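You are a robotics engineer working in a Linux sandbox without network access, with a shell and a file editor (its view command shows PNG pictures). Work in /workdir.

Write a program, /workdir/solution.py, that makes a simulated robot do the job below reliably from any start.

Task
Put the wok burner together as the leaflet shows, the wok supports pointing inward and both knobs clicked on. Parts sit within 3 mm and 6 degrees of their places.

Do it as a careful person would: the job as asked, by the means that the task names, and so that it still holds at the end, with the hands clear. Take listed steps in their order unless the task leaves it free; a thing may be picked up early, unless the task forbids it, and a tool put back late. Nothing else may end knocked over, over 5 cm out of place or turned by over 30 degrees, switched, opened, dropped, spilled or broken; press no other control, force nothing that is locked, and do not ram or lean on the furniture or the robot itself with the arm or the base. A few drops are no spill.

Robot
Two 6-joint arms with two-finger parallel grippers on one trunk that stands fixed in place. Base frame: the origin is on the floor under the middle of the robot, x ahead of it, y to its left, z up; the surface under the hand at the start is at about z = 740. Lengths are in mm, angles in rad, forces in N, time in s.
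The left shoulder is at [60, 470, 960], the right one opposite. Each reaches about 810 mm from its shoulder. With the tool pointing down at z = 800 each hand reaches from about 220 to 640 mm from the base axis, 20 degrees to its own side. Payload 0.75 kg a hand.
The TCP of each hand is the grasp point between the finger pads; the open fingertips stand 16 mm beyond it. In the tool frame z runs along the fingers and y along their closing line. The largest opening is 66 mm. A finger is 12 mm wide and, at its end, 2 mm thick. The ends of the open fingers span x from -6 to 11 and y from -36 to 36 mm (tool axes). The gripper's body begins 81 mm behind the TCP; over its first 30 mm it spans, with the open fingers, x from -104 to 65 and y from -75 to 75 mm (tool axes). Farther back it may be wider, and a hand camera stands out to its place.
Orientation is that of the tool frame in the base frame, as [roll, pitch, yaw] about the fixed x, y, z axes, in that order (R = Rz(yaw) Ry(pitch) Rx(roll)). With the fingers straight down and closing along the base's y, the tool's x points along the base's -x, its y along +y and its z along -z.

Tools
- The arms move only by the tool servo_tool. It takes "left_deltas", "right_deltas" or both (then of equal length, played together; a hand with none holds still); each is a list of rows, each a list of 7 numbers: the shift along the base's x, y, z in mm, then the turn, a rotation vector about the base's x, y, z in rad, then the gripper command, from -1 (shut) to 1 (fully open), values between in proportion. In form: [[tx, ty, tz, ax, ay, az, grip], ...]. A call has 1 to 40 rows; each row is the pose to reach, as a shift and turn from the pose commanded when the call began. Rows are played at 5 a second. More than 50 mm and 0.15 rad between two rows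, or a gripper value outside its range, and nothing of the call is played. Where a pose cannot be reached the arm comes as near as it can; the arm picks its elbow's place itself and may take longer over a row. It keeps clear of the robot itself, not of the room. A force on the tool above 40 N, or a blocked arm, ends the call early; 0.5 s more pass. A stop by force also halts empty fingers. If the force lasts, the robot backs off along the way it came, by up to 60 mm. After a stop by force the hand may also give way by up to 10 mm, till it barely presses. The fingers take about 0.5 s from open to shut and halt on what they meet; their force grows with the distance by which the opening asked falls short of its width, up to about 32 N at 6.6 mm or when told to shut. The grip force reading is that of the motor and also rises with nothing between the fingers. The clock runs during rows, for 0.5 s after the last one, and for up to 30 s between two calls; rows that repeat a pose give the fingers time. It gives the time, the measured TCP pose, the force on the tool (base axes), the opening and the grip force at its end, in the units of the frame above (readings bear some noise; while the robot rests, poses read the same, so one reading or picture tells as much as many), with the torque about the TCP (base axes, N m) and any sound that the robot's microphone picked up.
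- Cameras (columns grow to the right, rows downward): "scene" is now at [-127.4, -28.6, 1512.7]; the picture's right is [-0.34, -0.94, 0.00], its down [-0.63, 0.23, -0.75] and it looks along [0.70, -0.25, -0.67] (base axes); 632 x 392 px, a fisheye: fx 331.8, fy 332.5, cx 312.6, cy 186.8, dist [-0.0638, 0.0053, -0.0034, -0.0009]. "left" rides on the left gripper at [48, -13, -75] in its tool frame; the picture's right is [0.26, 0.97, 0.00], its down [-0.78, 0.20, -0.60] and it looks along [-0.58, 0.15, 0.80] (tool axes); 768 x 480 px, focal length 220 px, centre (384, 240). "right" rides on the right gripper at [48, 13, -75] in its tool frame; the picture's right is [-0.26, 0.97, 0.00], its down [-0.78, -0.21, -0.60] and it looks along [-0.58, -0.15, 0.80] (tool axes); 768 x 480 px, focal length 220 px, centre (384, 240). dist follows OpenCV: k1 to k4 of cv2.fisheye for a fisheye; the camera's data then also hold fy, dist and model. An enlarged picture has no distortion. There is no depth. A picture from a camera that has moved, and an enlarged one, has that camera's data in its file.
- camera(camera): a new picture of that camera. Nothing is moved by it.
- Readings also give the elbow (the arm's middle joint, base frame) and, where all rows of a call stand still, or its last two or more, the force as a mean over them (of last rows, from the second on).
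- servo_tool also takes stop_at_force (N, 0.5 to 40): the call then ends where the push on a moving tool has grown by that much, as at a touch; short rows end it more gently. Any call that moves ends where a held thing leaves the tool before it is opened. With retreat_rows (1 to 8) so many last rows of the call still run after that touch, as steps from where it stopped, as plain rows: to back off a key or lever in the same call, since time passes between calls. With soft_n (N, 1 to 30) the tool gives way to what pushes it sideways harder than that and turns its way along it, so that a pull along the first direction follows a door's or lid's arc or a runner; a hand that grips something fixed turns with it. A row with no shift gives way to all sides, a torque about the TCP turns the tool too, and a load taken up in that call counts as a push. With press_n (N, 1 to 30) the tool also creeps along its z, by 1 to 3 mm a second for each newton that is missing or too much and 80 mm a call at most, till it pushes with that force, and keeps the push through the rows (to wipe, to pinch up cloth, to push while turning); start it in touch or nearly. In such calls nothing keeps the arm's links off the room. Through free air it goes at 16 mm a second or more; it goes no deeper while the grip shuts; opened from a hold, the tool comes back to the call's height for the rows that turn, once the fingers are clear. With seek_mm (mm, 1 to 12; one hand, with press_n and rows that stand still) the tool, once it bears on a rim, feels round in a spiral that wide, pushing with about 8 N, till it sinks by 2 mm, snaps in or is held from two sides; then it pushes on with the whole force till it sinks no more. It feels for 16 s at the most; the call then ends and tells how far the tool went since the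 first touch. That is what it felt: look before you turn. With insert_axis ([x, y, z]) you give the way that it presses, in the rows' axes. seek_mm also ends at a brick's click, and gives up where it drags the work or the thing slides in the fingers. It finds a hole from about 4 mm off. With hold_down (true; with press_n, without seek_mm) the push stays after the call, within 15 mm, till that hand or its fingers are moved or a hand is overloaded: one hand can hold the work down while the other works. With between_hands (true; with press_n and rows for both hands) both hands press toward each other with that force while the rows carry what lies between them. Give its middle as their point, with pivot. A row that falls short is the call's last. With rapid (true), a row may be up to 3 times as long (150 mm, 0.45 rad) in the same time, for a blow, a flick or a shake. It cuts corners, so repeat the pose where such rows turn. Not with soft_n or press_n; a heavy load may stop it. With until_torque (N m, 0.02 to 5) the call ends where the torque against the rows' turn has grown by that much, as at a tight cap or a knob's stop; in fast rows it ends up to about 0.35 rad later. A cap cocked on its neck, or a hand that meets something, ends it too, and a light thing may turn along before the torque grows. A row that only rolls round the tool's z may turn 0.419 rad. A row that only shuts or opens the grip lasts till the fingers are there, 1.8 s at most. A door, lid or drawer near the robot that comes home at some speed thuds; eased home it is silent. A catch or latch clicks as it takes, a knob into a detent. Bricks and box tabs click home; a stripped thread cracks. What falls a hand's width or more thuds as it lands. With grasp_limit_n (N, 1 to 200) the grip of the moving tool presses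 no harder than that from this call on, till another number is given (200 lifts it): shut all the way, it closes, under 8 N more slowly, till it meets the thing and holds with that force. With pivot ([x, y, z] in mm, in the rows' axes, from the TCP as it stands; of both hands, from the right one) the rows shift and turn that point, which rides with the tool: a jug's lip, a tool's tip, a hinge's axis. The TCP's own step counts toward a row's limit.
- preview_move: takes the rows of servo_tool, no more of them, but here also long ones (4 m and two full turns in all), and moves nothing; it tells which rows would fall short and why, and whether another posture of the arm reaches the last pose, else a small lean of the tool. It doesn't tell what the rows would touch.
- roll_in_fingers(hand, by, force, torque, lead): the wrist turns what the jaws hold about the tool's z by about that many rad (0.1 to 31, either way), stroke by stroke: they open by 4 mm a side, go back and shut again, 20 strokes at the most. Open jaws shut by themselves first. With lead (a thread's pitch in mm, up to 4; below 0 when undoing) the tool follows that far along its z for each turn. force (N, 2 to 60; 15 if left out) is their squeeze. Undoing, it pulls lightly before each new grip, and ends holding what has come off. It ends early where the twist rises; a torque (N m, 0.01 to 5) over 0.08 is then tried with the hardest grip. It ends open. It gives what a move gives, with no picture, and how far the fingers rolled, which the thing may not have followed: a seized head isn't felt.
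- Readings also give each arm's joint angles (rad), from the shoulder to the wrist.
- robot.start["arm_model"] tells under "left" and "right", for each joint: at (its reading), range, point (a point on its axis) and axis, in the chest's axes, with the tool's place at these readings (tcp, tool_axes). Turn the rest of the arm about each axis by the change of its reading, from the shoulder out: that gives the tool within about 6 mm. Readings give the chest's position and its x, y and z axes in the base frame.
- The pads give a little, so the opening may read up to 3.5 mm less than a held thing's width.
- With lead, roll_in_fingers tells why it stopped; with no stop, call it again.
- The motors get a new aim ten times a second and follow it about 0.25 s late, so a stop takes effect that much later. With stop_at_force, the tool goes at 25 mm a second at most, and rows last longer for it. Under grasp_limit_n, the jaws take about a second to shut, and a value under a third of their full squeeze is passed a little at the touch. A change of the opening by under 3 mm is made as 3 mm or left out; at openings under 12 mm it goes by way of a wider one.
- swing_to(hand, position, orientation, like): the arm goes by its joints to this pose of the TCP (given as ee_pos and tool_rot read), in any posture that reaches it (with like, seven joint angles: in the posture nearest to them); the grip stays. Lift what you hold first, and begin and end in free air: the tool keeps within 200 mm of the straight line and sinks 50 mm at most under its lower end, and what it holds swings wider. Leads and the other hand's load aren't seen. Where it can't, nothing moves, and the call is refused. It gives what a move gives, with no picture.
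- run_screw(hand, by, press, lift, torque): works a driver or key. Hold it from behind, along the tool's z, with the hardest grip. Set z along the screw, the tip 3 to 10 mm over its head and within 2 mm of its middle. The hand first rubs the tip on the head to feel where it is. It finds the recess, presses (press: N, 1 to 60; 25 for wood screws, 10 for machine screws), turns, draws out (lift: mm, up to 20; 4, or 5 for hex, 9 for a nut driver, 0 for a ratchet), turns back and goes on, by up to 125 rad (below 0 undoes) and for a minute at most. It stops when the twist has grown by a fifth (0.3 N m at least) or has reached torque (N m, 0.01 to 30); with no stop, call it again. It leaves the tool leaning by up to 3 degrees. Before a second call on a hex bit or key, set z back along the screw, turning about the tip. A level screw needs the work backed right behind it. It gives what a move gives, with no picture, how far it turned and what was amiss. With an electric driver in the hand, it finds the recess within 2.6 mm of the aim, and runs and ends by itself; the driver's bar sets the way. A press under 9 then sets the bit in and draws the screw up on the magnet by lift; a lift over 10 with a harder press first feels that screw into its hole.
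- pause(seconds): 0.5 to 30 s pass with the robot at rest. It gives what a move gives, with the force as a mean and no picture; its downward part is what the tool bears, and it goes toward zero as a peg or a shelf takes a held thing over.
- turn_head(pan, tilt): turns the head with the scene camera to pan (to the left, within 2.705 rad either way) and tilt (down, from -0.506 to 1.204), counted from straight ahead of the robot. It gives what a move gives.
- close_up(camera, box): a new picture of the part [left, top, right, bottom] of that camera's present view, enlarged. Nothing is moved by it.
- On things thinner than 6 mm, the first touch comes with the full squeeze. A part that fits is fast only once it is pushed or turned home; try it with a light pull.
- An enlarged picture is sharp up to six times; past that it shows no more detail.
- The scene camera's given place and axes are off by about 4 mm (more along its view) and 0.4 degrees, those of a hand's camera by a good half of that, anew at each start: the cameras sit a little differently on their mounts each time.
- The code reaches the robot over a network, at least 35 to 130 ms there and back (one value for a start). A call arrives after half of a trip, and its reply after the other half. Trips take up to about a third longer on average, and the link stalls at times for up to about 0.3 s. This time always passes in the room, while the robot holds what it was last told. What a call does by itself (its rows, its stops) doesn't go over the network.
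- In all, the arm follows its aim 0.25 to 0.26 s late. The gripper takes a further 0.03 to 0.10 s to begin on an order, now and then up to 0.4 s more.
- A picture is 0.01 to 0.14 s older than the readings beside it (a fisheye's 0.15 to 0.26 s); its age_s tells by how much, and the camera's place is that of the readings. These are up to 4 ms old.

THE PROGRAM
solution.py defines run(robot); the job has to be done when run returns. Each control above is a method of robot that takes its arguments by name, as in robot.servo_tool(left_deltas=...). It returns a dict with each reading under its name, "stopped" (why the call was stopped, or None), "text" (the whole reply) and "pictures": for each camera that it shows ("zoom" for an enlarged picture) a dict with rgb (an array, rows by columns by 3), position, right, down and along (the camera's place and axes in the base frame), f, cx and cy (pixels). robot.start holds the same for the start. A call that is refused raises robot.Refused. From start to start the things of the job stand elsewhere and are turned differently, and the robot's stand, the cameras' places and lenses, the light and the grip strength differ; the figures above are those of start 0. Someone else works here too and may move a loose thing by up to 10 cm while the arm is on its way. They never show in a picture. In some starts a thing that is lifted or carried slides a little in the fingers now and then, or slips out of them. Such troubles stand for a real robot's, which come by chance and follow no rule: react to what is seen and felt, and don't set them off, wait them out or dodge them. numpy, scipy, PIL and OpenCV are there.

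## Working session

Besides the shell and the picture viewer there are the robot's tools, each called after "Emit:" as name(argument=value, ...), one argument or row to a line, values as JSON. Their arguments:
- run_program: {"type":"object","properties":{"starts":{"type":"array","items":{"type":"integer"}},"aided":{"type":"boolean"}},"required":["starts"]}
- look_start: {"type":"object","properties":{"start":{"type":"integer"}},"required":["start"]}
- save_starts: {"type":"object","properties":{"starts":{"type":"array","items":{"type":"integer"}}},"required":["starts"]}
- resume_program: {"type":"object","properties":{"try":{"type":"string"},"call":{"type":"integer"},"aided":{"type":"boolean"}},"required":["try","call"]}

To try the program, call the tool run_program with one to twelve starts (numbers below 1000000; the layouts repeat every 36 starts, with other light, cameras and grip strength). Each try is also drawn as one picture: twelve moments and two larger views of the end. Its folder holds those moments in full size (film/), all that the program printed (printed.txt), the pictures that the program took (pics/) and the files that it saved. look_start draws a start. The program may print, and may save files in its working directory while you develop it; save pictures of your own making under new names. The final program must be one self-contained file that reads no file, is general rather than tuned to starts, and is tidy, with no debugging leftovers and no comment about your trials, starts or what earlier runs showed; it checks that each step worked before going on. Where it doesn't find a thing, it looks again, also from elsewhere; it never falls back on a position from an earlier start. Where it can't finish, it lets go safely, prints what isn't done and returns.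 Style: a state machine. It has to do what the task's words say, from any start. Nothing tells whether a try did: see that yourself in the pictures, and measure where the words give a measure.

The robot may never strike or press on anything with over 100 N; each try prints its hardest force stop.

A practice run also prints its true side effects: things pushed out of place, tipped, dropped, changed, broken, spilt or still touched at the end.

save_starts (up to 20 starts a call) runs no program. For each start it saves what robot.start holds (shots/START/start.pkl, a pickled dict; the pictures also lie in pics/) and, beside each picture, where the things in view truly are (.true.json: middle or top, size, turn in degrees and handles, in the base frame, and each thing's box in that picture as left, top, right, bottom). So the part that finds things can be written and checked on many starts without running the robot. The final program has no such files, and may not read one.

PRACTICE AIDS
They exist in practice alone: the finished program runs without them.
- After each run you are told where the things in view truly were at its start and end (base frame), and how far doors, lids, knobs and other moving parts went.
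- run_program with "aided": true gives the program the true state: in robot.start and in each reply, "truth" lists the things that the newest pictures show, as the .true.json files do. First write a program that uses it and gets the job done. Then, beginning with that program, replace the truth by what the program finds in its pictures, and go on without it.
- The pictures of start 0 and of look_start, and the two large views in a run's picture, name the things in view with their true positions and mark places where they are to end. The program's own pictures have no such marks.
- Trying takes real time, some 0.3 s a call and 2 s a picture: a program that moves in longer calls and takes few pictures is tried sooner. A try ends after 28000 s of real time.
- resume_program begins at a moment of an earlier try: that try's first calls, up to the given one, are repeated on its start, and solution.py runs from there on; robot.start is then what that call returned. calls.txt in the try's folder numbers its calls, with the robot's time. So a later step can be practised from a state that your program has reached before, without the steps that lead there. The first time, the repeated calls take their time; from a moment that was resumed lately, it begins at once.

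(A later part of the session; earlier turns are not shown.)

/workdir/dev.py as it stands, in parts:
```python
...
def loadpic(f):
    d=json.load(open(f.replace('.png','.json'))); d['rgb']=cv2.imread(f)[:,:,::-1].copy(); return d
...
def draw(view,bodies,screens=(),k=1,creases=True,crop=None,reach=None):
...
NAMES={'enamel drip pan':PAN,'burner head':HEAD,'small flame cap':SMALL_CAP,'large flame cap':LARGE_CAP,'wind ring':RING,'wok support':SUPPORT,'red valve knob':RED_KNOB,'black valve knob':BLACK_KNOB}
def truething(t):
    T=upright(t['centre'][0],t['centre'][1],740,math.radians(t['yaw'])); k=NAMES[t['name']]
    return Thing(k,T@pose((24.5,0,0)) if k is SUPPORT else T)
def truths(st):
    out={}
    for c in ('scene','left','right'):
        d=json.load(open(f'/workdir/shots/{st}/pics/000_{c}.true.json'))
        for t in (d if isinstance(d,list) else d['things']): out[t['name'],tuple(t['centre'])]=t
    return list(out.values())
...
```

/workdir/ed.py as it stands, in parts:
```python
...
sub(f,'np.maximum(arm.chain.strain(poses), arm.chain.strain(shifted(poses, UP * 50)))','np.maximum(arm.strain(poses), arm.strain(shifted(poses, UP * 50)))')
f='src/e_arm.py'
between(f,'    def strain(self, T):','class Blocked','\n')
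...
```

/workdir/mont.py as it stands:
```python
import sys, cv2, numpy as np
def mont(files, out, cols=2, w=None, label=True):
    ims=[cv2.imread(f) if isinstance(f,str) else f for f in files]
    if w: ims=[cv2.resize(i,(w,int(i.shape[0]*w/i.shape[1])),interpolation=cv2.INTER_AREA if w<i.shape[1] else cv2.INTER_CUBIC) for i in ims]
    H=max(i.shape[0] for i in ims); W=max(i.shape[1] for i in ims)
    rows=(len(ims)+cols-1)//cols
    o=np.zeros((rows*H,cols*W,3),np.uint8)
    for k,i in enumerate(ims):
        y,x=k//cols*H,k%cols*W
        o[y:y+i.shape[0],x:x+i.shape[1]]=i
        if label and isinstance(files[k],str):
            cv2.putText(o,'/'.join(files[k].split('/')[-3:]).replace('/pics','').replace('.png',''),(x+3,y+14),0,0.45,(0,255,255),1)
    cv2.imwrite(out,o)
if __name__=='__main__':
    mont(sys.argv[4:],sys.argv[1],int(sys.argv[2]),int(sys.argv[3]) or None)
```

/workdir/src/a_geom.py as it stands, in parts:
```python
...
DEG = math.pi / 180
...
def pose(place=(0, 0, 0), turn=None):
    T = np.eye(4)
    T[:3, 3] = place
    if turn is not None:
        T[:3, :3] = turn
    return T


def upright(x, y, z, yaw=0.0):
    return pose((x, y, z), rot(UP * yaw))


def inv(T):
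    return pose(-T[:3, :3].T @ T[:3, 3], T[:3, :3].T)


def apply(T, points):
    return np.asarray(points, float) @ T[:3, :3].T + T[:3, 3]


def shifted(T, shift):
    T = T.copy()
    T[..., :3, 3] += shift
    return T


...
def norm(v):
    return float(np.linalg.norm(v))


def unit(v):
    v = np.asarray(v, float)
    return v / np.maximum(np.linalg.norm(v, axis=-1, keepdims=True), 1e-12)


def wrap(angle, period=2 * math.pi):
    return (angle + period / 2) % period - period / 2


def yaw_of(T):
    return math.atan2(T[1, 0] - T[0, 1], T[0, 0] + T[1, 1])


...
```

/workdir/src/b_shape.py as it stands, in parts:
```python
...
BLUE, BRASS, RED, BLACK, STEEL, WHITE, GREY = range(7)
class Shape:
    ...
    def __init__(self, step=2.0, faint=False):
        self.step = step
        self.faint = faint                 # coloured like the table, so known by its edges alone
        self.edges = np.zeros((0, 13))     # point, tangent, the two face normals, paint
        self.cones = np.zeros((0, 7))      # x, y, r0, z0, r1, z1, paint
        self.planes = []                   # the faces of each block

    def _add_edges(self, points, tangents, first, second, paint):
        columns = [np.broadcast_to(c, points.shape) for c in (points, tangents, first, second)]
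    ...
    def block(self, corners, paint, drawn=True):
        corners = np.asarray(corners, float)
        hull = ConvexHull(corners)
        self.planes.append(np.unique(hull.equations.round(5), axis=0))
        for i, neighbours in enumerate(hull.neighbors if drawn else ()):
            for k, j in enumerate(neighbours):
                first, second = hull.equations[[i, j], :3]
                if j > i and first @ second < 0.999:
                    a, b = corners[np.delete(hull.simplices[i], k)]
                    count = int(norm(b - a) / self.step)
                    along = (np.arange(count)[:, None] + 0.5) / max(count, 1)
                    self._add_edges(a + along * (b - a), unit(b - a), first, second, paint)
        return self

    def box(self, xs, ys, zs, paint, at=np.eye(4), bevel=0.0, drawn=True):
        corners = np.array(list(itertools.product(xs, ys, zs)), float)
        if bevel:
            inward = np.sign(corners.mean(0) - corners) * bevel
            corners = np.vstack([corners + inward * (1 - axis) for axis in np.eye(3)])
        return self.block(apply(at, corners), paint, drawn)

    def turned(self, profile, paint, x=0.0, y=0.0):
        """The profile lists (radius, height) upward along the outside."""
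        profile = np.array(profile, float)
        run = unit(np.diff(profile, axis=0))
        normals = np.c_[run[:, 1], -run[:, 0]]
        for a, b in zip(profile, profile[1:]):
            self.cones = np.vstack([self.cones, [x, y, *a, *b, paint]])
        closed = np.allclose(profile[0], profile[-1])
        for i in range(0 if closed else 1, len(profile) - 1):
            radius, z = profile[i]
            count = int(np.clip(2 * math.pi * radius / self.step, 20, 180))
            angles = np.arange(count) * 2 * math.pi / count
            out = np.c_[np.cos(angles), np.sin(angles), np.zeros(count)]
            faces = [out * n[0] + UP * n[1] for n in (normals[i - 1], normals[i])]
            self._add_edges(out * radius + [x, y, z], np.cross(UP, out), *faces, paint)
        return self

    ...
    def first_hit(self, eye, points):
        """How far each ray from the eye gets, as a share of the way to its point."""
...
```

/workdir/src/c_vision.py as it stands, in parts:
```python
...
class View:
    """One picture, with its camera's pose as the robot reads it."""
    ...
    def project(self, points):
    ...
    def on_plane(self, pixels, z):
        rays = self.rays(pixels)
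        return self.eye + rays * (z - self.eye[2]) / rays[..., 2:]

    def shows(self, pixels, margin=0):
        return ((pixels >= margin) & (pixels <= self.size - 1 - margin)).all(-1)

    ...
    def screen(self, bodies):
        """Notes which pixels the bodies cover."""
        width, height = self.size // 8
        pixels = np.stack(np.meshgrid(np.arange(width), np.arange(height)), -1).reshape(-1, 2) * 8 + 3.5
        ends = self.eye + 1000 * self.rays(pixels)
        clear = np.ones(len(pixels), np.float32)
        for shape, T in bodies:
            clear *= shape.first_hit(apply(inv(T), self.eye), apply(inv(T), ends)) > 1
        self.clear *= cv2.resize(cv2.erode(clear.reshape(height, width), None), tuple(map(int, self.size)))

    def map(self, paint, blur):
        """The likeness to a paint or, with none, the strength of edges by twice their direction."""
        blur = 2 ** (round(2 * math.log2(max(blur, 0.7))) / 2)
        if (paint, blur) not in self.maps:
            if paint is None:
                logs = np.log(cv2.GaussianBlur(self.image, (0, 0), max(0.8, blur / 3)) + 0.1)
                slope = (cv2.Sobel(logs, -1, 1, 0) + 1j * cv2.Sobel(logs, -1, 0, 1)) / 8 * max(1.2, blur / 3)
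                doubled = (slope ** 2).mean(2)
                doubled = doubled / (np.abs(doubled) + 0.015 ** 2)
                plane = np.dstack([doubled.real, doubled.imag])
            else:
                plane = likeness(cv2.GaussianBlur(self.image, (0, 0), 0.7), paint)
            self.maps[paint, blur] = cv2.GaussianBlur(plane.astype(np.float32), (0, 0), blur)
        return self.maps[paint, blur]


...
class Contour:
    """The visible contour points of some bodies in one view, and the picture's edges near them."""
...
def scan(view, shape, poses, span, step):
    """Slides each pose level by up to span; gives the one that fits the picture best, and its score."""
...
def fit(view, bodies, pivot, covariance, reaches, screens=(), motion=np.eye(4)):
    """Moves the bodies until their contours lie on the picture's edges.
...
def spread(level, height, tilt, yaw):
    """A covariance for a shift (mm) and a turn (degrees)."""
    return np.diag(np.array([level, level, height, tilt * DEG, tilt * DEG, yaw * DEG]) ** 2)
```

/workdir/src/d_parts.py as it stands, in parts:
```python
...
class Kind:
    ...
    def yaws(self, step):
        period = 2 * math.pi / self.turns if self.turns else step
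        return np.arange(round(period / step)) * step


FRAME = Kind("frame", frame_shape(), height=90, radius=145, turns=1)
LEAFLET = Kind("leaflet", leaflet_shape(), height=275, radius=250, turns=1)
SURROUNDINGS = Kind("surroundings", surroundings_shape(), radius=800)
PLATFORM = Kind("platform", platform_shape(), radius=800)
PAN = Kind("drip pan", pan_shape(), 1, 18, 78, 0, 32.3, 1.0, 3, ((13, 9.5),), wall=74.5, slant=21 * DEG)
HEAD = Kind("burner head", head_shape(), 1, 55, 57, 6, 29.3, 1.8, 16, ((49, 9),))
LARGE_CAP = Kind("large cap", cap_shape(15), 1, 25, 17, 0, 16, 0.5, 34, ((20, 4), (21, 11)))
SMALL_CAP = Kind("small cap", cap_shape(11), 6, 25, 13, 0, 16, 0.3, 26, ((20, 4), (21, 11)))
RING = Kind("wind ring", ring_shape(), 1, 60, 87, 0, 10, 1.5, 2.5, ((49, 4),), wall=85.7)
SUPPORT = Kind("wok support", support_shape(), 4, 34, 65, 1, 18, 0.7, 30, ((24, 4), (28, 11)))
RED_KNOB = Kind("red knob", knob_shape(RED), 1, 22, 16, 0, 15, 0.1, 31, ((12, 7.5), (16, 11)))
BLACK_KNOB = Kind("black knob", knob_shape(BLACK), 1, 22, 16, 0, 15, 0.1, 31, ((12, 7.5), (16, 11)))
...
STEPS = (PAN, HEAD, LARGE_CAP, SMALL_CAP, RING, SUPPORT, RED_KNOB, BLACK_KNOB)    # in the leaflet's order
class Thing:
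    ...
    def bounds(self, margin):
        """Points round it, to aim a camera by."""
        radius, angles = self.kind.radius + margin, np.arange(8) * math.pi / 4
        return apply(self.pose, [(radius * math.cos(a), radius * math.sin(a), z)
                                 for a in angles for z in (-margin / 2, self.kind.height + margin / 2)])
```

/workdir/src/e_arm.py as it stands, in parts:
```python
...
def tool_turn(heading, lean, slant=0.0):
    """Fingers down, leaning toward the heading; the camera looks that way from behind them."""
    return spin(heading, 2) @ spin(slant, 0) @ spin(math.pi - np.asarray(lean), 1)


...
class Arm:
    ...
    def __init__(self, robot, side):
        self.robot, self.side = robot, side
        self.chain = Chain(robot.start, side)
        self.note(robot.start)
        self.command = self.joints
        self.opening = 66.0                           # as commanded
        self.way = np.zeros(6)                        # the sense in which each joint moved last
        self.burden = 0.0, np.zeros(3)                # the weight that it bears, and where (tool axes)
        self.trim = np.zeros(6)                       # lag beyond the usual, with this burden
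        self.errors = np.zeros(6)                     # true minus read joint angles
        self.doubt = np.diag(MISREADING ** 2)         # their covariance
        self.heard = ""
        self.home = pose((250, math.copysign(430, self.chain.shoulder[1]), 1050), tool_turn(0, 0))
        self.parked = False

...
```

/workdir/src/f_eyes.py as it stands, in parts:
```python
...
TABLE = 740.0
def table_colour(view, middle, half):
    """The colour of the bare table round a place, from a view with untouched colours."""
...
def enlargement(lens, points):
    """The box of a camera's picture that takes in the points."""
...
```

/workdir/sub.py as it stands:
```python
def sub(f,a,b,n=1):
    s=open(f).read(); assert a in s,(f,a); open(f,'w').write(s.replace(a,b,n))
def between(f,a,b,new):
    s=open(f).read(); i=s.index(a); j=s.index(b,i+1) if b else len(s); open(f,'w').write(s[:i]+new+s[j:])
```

View /workdir/v/a.png

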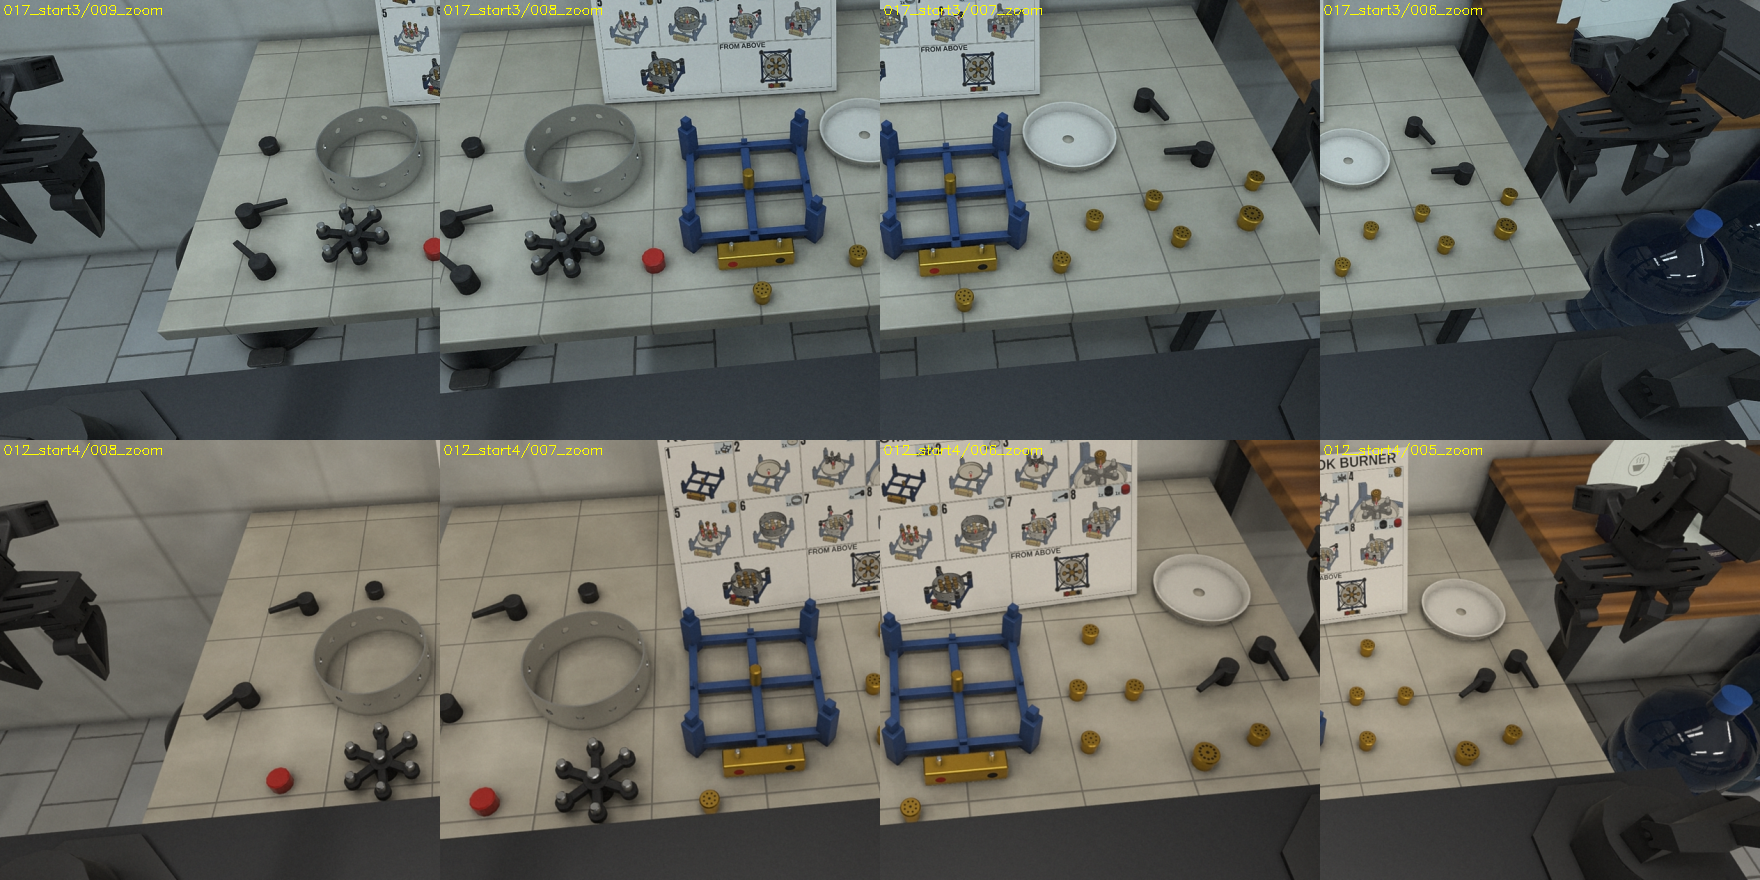

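```bash
cd /workdir; cat > src/h_scene.py <<'E'


# ---------------------------------------------------------------- what stands where

WORKTOP = np.array([[-222.0, -540.0], [460.0, 540.0]])        # its corners, seen from the frame
STANDING = spread(5, 0.3, 0.2, 5)
PAINTED = {BLACK: (HEAD, SUPPORT, BLACK_KNOB), BRASS: (LARGE_CAP, SMALL_CAP), RED: (RED_KNOB,)}

Sighting = collections.namedtuple("Sighting", "quality thing")


def settle(view, kind, T, screens):
    """Fits a thing that stands about at T, and tells how well it fits."""
    thing = Thing(kind, T)
    match = fit(view, [thing.body], thing.middle, STANDING, (8, 4, 2.5, 1.5), screens)
    T = match.motion @ T
    return Sighting(match.quality * min(match.count / 25, 1), Thing(kind, upright(*T[:2, 3], TABLE, yaw_of(T))))


def seek(view, kind, place, span, yaws, screens):
    """The best sighting of a kind of thing within span of a place."""
    poses = [upright(*place[:2], TABLE, yaw) for yaw in yaws]
    return settle(view, kind, scan(view, kind.shape, poses, span, max(3, span / 12))[0], screens)


def best_of(sightings):
    return max(sightings, key=lambda sighting: sighting.quality)


class Scene:
    def __init__(self, robot):
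        self.robot = robot
        self.platform = Thing(PLATFORM, upright(0, 0, TABLE))
        self.frame = self.leaflet = self.room = self.lens = None
        self.parts = []

    @property
    def things(self):
        return [thing for thing in (self.frame, self.leaflet, self.room, self.platform, *self.parts) if thing]

    def seated(self, kind):
        return [part for part in self.parts if part.kind is kind and part.seat is not None]

    def loose(self, kind=None):
        return [part for part in self.parts if kind in (None, part.kind) and part.seat is None]

    def missing(self, kind):
        return kind.count - len(self.seated(kind)) - len(self.loose(kind))

    def screens(self, *without):
        """The bodies that may hide something."""
        bodies = [thing.body for thing in self.things if thing not in (self.room, self.platform, *without)]
        return bodies + [(PLATFORM.shape, shifted(self.platform.pose, (-7, 0, -6)))]

    def on_worktop(self, points):
        local = apply(inv(self.frame.pose), points)[..., :2]
        return ((local > WORKTOP[0]) & (local < WORKTOP[1])).all(-1)

    def picture(self, points=None):
        """A picture of the scene camera, enlarged to take in the points if there are any."""
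        if points is None:
            picture = self.robot.camera(camera="scene")["pictures"]["scene"]
            view = self.lens = View(picture, (1, 1, 1))
        else:
            picture = self.robot.close_up(camera="scene", box=enlargement(self.lens, points))["pictures"]["zoom"]
            view = View(picture, (1, 1, 1))
            view.screen([thing.body for thing in (self.leaflet,) if thing])
        middle = (420, -50) if points is None else np.mean(points, 0)
        return View(picture, table_colour(view, middle, 190))

    def find_frame(self):
        """Finds the frame and the leaflet behind it. What is on the frame goes with it."""
        view = self.picture()
        poses = [upright(450, y, TABLE, yaw) for y in (-250, 0, 250) for yaw in np.arange(-40, 50, 10) * DEG]
        rough = Thing(FRAME, scan(view, FRAME.shape, poses, 220, 12)[0])
        view = self.picture(rough.bounds(50))
        mounted = [part for part in self.parts if part.seat is not None]
        screens = [(part.kind.shape, rough.pose @ inv(self.frame.pose) @ part.pose) for part in mounted]
        quality, frame = best_of(settle(view, FRAME, rough.pose @ upright(0, 0, 0, k * math.pi / 2), screens) for k in range(4))
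        quality, frame = settle(view, FRAME, frame.pose, screens)
        trace("frame", quality, frame.pose[:2, 3], yaw_of(frame.pose) / DEG)  # dev
        if quality < 0.35:
            return False
        for part in mounted:
            part.pose = frame.pose @ inv(self.frame.pose) @ part.pose
        self.frame, self.room = frame, Thing(SURROUNDINGS, frame.pose)
        guess = frame.pose @ pose((260, 0, 0))
        view = self.picture(apply(guess, list(itertools.product((-40, 140), (-310, 310), (0, 280)))))
        quality, self.leaflet = seek(view, LEAFLET, guess[:, 3], 110, yaw_of(guess) + np.arange(-9, 10, 3) * DEG, [frame.body])
        trace("leaflet", quality, (inv(frame.pose) @ self.leaflet.pose)[:2, 3], yaw_of(self.leaflet.pose) / DEG)  # dev
        show("leaflet", view, [self.leaflet.body, frame.body])  # dev
        return True

    def unchanged(self):
        """Whether one picture still shows the frame and each loose part where they were."""
        view = self.picture()
        scores = [scan(view, thing.kind.shape, [thing.pose], 9, 3)[1] for thing in (self.frame, *self.loose())]
        trace("roll call", np.array(scores) * 100)  # dev
        if scores[0] < 0.1:
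            self.find_frame()
        return min(scores) > 0.1

    def survey(self):
        """Finds the loose parts anew. Those that the scene camera cannot see are believed to be where they were."""
        before = self.loose()
        self.parts = [part for part in self.parts if part not in before]
        for y in (-330, 330, 0):
            view = self.picture(apply(self.frame.pose, list(itertools.product((-222, 400), (y - 220, y + 220), (0, 50)))))
            self.take_stock(view)
            show("survey", view, [thing.body for thing in self.parts + [self.frame]])  # dev
        for part in before:
            counts = [len(Contour(self.lens, [part.body], screens).points) for screens in (self.screens(), ())]
            if self.missing(part.kind) and counts[0] < 0.6 * counts[1] and self.is_free(part):
                self.parts.append(part)

    def is_free(self, part):
        """Whether no other part is known to stand in its place."""
        return all(norm(part.pose[:2, 3] - other.pose[:2, 3]) > 22 for other in self.loose())

    def take_stock(self, view, in_front=()):
        """Adds the missing parts that the view shows on the worktop."""
        def note(sighting):
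            quality, part = sighting
            whole = in_front or view.shows(view.project(part.bounds(0))).all()
            trace("  sighting", part.kind.name, quality, part.pose[:2, 3], bool(whole))  # dev
            if quality > 0.5 and whole and self.missing(part.kind) and self.on_worktop(part.middle) and self.is_free(part):
                self.parts.append(part)
                view.screen([part.body])

        view.screen([*in_front, *self.screens()])
        places = apply(self.frame.pose, [(x, y, 0) for x in range(-140, 400, 120) for y in range(-480, 481, 120)])
        for kind in (RING, PAN):
            if self.missing(kind):
                rough = [scan(view, kind.shape, [pose(place)], 88, 8) for place in places if view.shows(view.project(place))]
                rough = sorted(rough, key=lambda found: -found[1])[:4]
                if rough:
                    note(best_of(settle(view, kind, T, [*in_front, *self.screens()]) for T, _ in rough))
        pixels = np.stack(np.meshgrid(*map(np.arange, view.size)), -1)
        places = view.on_plane(pixels, TABLE + 15)
        depths = (places - view.eye) @ view.pose[:3, 2]
        for paint, kinds in PAINTED.items():
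            blobs = (view.map(paint, 1.0) > 0.5) & self.on_worktop(places) & (depths > 0)
            for _ in range(14):
                if not any(self.missing(kind) for kind in kinds):
                    break
                girth = cv2.distanceTransform((blobs & (view.clear > 0.5)).astype(np.uint8), cv2.DIST_L2, 3) * depths / view.f
                peak = np.unravel_index(girth.argmax(), girth.shape)
                if girth[peak] < 4.5:
                    break
                screens = [*in_front, *self.screens()]
                note(best_of(seek(view, kind, places[peak], 55 if kind is HEAD else 15, kind.yaws(10 * DEG), screens)
                             for kind in kinds))
                blobs &= np.linalg.norm(places - places[peak], axis=2) > 20
E
python3 - <<'E'
from sub import *
f='src/c_vision.py'
between(f,'        width, height = self.size // 8','    def map(','''        width, height = self.size // 4
        pixels = np.stack(np.meshgrid(np.arange(width), np.arange(height)), -1).reshape(-1, 2) * 4 + 1.5
        rays = unit(self.rays(pixels))
        clear = np.ones(len(pixels), np.float32)
        for shape, T in bodies:
            near = np.linalg.norm(np.cross(rays, T[:3, 3] - self.eye), axis=1) < shape.extent
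            clear[near] *= shape.first_hit(apply(inv(T), self.eye), apply(inv(T), self.eye + 2000 * rays[near])) > 1
        self.clear *= cv2.resize(cv2.erode(clear.reshape(height, width), None), tuple(map(int, self.size)))

''')
f='src/b_shape.py'
sub(f,'''# the faces of each block
''','''# the faces of each block
        self.extent = 0.0                  # how far it reaches from its origin
''')
sub(f,'''        hull = ConvexHull(corners)
''','''        hull = ConvexHull(corners)
        self.extent = max(self.extent, *np.linalg.norm(corners, axis=1))
''')
sub(f,'''        run = unit(np.diff''','''        self.extent = max(self.extent, *np.linalg.norm(profile, axis=1) + math.hypot(x, y))
        run = unit(np.diff''')
sub('src/e_arm.py','pose((250, math.copysign(430, self.chain.shoulder[1]), 1050), tool_turn(0, 0))','pose((260, self.chain.shoulder[1] * 1.02, 1040), tool_turn(0, 10 * DEG))')
E
cat > t11.py <<'E'
from dev import *
import dev
verbose=len(sys.argv)>2
def trace(*a):
    if verbose or not a[0].startswith(' '): print(*[('%.2f' % x if isinstance(x, float) else x) for x in a])
IMS=[]
def show(tag,view,bodies,screens=()): IMS.append(draw(view,bodies,screens,reach=4))
dev.trace=trace; dev.show=show
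class Fake:
    def __init__(s,run):
        fs=sorted(glob.glob(f'runs/{run}/pics/00[1-9]_*.png')); s.raw=loadpic([f for f in fs if 'scene' in f][0]); s.z=[loadpic(f) for f in fs if 'zoom' in f][:4]
    def camera(s,camera): return {'pictures':{'scene':s.raw}}
    def close_up(s,camera,box):
        lens=View(s.raw,(1,1,1)); c=np.array([box[0]+box[2],box[1]+box[3]])/2
        def mid(p): v=View(p,(1,1,1)); return lens.project(v.on_plane(v.size/2,740))
        return {'pictures':{'zoom':min(s.z,key=lambda p:norm(mid(p)-c))}}
for run in sys.argv[1].split(','):
    t0=time.time(); sc=Scene(Fake(run)); sc.find_frame(); sc.survey(); sc.unchanged()
    tr=[truething(t) for t in truths(int(run.split('start')[1])) if t['name'] in NAMES]
    for p in sc.parts:
        t=min(tr,key=lambda t:norm(t.pose[:2,3]-p.pose[:2,3])); d=(p.pose-t.pose)[:2,3]; dy=wrap(yaw_of(p.pose)-yaw_of(t.pose),2*math.pi/p.kind.turns)/DEG if p.kind.turns else 0
        print('' if t.kind is p.kind else 'WRONG '+p.kind.name, d.round().astype(int),'%.0f'%dy if p.kind.turns else '',end='')
    print('\nmissing',[(k.name,sc.missing(k)) for k in STEPS if sc.missing(k)],'%.0fs'%(time.time()-t0))
cv2.imwrite('v/a.png',np.hstack([cv2.resize(i,(480,480),interpolation=cv2.INTER_AREA) for i in IMS[-4:]]))
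E
python3 t11.py 017_start3 v | cut -c1-200
```

```text
frame 0.89 [505.31 -41.01] -0.04
leaflet 0.73 [233.36  30.62] -1.01
  sighting wind ring 0.24 [ 574.39 -223.2 ] True
  sighting drip pan 0.63 [ 615.71 -247.96] True
  sighting wok support 0.97 [ 548.72 -453.95] True
  sighting wok support 0.96 [ 686.77 -395.33] True
  sighting black knob 0.32 [ 555.86 -597.29] True
  sighting black knob 0.21 [ 942.9  -595.04] True
  sighting wok support 0.31 [ 516.77 -590.71] False
  sighting burner head 0.25 [ 950.31 -598.82] False
  sighting large cap 0.92 [ 415.31 -481.95] True
  sighting small cap 0.94 [ 391.89 -368.39] True
  sighting small cap 0.93 [317.64 -44.17] True
  sighting small cap 0.91 [ 486.97 -517.21] True
  sighting small cap 0.93 [ 365.29 -186.19] True
  sighting small cap 0.92 [ 464.29 -348.45] True
  sighting small cap 0.94 [ 435.77 -249.58] True
  sighting wind ring 0.62 [592.35 216.4 ] True
  sighting burner head 0.89 [412.81 228.8 ] True
  sighting wok support 0.97 [481.2  408.23] True
  sighting wok support 0.97 [378.98 365.53] True
  sighting black knob 0.96 [647.41 409.08] True
  sighting red knob 0.98 [388.54 105.27] False
  sighting red knob 0.91 [388.4  105.27] True
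roll call [71.37 61.92 53.25 53.8  81.97 83.15 87.99 79.47 85.67 80.98 81.01 80.06 43.33 49.26 33.59 51.53 93.91]
 [-3  5]  [-1  5] -0 [-1  5] -0 [-1  6]  [0 6]  [1 5]  [-1  6]  [0 5]  [-1  6]  [0 4]  [-1  3]  [1 4] -0 [0 4] 0 [1 3] -0 [0 3]  [0 3] 
missing [] 13s
```

```bash
cd /workdir; ls; wc -l src/*.py; cat build.sh; cat src/a_geom.py src/b_shape.py
```

```text
__pycache__
an1.py
an2.py
an3.py
an4.py
an5.py
an6.py
an7.py
an8.py
an9.py
armerr.pkl
build.sh
cmp.py
dev.py
devhooks.py
ed.py
exp.py
exp2.py
exp3.py
exp_photo.py
fing.py
fing2.py
fitlib.py
frame0.py
frame1.py
frame2.py
head.txt
lib0.py
mont.py
obs6.pkl
parts1.py
pics
runs
shots
solution.py
src
start0
sub.py
t1.py
t10.py
t11.py
t2.py
t2a.txt
t2b.txt
t3.txt
t4.py
t5.py
t5a.txt
t5b.txt
t6.py
t7.py
t8.py
t9.py
tr.sh
truthscene.py
v
   84 src/a_geom.py
  122 src/b_shape.py
  246 src/c_vision.py
  155 src/d_parts.py
  246 src/e_arm.py
  119 src/f_eyes.py
  186 src/g_plan.py
  153 src/h_scene.py
  383 src/i_task.py
 1694 total
#!/bin/bash
# build.sh dev [extra files] | final
cd /workdir
if [ "$1" = final ]; then cat src/[a-y]_*.py | grep -v '# dev$' > solution.py
else shift; cat src/[a-y]_*.py devhooks.py "$@" > solution.py; fi
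python3 -m py_compile solution.py && wc -l solution.py
import collections
import dataclasses
import functools
import itertools
import math

import cv2
import numpy as np
from scipy.spatial import ConvexHull
from scipy.spatial.transform import Rotation

cv2.setNumThreads(1)

UP = np.array([0.0, 0.0, 1.0])
DEG = math.pi / 180


# ---------------------------------------------------------------- rigid motions

def rot(vector):
    return cv2.Rodrigues(np.asarray(vector, float))[0]


def rotvec(matrix):
    return Rotation.from_matrix(matrix[:3, :3]).as_rotvec()


def pose(place=(0, 0, 0), turn=None):
    T = np.eye(4)
    T[:3, 3] = place
    if turn is not None:
        T[:3, :3] = turn
    return T


def upright(x, y, z, yaw=0.0):
    return pose((x, y, z), rot(UP * yaw))


def inv(T):
    return pose(-T[:3, :3].T @ T[:3, 3], T[:3, :3].T)


def apply(T, points):
    return np.asarray(points, float) @ T[:3, :3].T + T[:3, 3]


def shifted(T, shift):
    T = T.copy()
    T[..., :3, 3] += shift
    return T


def twist(pivot, shift, turn):
    """The motion that turns about the pivot and then shifts."""
    R = rot(turn)
    return pose(pivot - R @ pivot + shift, R)


def norm(v):
    return float(np.linalg.norm(v))


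def unit(v):
    v = np.asarray(v, float)
    return v / np.maximum(np.linalg.norm(v, axis=-1, keepdims=True), 1e-12)


def wrap(angle, period=2 * math.pi):
    return (angle + period / 2) % period - period / 2


def yaw_of(T):
    return math.atan2(T[1, 0] - T[0, 1], T[0, 0] + T[1, 1])


def angle_between(a, b):
    return math.atan2(norm(np.cross(a, b)), float(np.dot(a, b)))


def turn_onto(a, b):
    """The shortest rotation vector that takes direction a onto b."""
    return unit(np.cross(a, b)) * angle_between(a, b)


# ---------------------------------------------------------------- shapes

BLUE, BRASS, RED, BLACK, STEEL, WHITE, GREY = range(7)


class Shape:
    """A rigid body made of convex blocks and of bodies turned about upright axes."""

    def __init__(self, step=2.0, faint=False):
        self.step = step
        self.faint = faint                 # coloured like the table, so known by its edges alone
        self.edges = np.zeros((0, 13))     # point, tangent, the two face normals, paint
        self.cones = np.zeros((0, 7))      # x, y, r0, z0, r1, z1, paint
        self.planes = []                   # the faces of each block
        self.extent = 0.0                  # how far it reaches from its origin

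    def _add_edges(self, points, tangents, first, second, paint):
        columns = [np.broadcast_to(c, points.shape) for c in (points, tangents, first, second)]
        self.edges = np.vstack([self.edges, np.c_[np.hstack(columns), np.full(len(points), paint)]])

    def block(self, corners, paint, drawn=True):
        corners = np.asarray(corners, float)
        hull = ConvexHull(corners)
        self.extent = max(self.extent, *np.linalg.norm(corners, axis=1))
        self.planes.append(np.unique(hull.equations.round(5), axis=0))
        for i, neighbours in enumerate(hull.neighbors if drawn else ()):
            for k, j in enumerate(neighbours):
                first, second = hull.equations[[i, j], :3]
                if j > i and first @ second < 0.999:
                    a, b = corners[np.delete(hull.simplices[i], k)]
                    count = int(norm(b - a) / self.step)
                    along = (np.arange(count)[:, None] + 0.5) / max(count, 1)
                    self._add_edges(a + along * (b - a), unit(b - a), first, second, paint)
        return self

    def box(self, xs, ys, zs, paint, at=np.eye(4), bevel=0.0, drawn=True):
        corners = np.array(list(itertools.product(xs, ys, zs)), float)
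        if bevel:
            inward = np.sign(corners.mean(0) - corners) * bevel
            corners = np.vstack([corners + inward * (1 - axis) for axis in np.eye(3)])
        return self.block(apply(at, corners), paint, drawn)

    def turned(self, profile, paint, x=0.0, y=0.0):
        """The profile lists (radius, height) upward along the outside."""
        profile = np.array(profile, float)
        self.extent = max(self.extent, *np.linalg.norm(profile, axis=1) + math.hypot(x, y))
        run = unit(np.diff(profile, axis=0))
        normals = np.c_[run[:, 1], -run[:, 0]]
        for a, b in zip(profile, profile[1:]):
            self.cones = np.vstack([self.cones, [x, y, *a, *b, paint]])
        closed = np.allclose(profile[0], profile[-1])
        for i in range(0 if closed else 1, len(profile) - 1):
            radius, z = profile[i]
            count = int(np.clip(2 * math.pi * radius / self.step, 20, 180))
            angles = np.arange(count) * 2 * math.pi / count
            out = np.c_[np.cos(angles), np.sin(angles), np.zeros(count)]
            faces = [out * n[0] + UP * n[1] for n in (normals[i - 1], normals[i])]
            self._add_edges(out * radius + [x, y, z], np.cross(UP, out), *faces, paint)
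        return self

    def outline(self, eye):
        """Points on the contours as seen from the eye, before any hiding.

        Gives points, tangents, outward directions, paints and which are silhouettes."""
        e = self.edges
        sight = unit(eye - e[:, :3])
        first, second = (sight * e[:, 6:9]).sum(1), (sight * e[:, 9:12]).sum(1)
        sharp = (e[:, 6:9] * e[:, 9:12]).sum(1) < 0.8
        rim = first * second < 0
        keep = rim | (sharp & (np.minimum(first, second) > 0.1))
        rows = [np.c_[e[keep, :6], e[keep, 6:9] + e[keep, 9:12], e[keep, 12], rim[keep]]]
        for x, y, r0, z0, r1, z1, paint in self.cones:
            length = math.hypot(r1 - r0, z1 - z0)
            count = int(length / self.step)
            far = math.hypot(eye[0] - x, eye[1] - y)
            if z1 <= z0 or count == 0 or far < 1e-6:
                continue
            cosine = (r0 + (r1 - r0) * (eye[2] - z0) / (z1 - z0)) / far
            if abs(cosine) >= 1:
                continue
            along = (np.arange(count)[:, None] + 0.5) / count
            for side in (-1, 1):
                angle = math.atan2(eye[1] - y, eye[0] - x) + side * math.acos(cosine)
                out = np.array([math.cos(angle), math.sin(angle), 0.0])
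                a, b = out * r0 + [x, y, z0], out * r1 + [x, y, z1]
                rest = np.r_[(b - a) / length, out, paint, 1]
                rows.append(np.c_[a + along * (b - a), np.tile(rest, (count, 1))])
        rows = np.vstack(rows)
        return rows[:, :3], rows[:, 3:6], rows[:, 6:9], rows[:, 9].astype(int), rows[:, 10] > 0

    def first_hit(self, eye, points):
        """How far each ray from the eye gets, as a share of the way to its point."""
        ray = points - eye
        hit = np.full(len(points), np.inf)
        with np.errstate(divide="ignore", invalid="ignore"):
            for planes in self.planes:
                rate = ray @ planes[:, :3].T
                share = -(planes[:, :3] @ eye + planes[:, 3]) / rate
                enter = np.where(rate < 0, share, 0).max(1)
                leave = np.where(rate >= 0, share, np.inf).min(1)
                hit = np.where((enter < leave) & (enter > 0), np.minimum(hit, enter), hit)
            if len(self.cones):
                x, y, r0, z0, r1, z1, _ = self.cones.T
                dx, dy, dz = ray.T[:, :, None]
                ex, ey = eye[0] - x, eye[1] - y
                flat = z0 == z1
                slope = np.where(flat, 0, (r1 - r0) / (z1 - z0))
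                at_eye = r0 + slope * (eye[2] - z0)
                a = dx * dx + dy * dy - (slope * dz) ** 2
                b = dx * ex + dy * ey - slope * dz * at_eye
                root = np.sqrt(b * b - a * (ex * ex + ey * ey - at_eye ** 2))
                for share in ((-b - root) / a, (-b + root) / a):
                    z = eye[2] + share * dz
                    ok = ~flat & (share > 0) & ((z - z0) * (z - z1) <= 0)
                    hit = np.minimum(hit, np.where(ok, share, np.inf).min(1))
                share = (z0 - eye[2]) / dz
                radius = np.hypot(ex + share * dx, ey + share * dy)
                ok = flat & (share > 0) & ((radius - r0) * (radius - r1) <= 0)
                hit = np.minimum(hit, np.where(ok, share, np.inf).min(1))
        return hit
```

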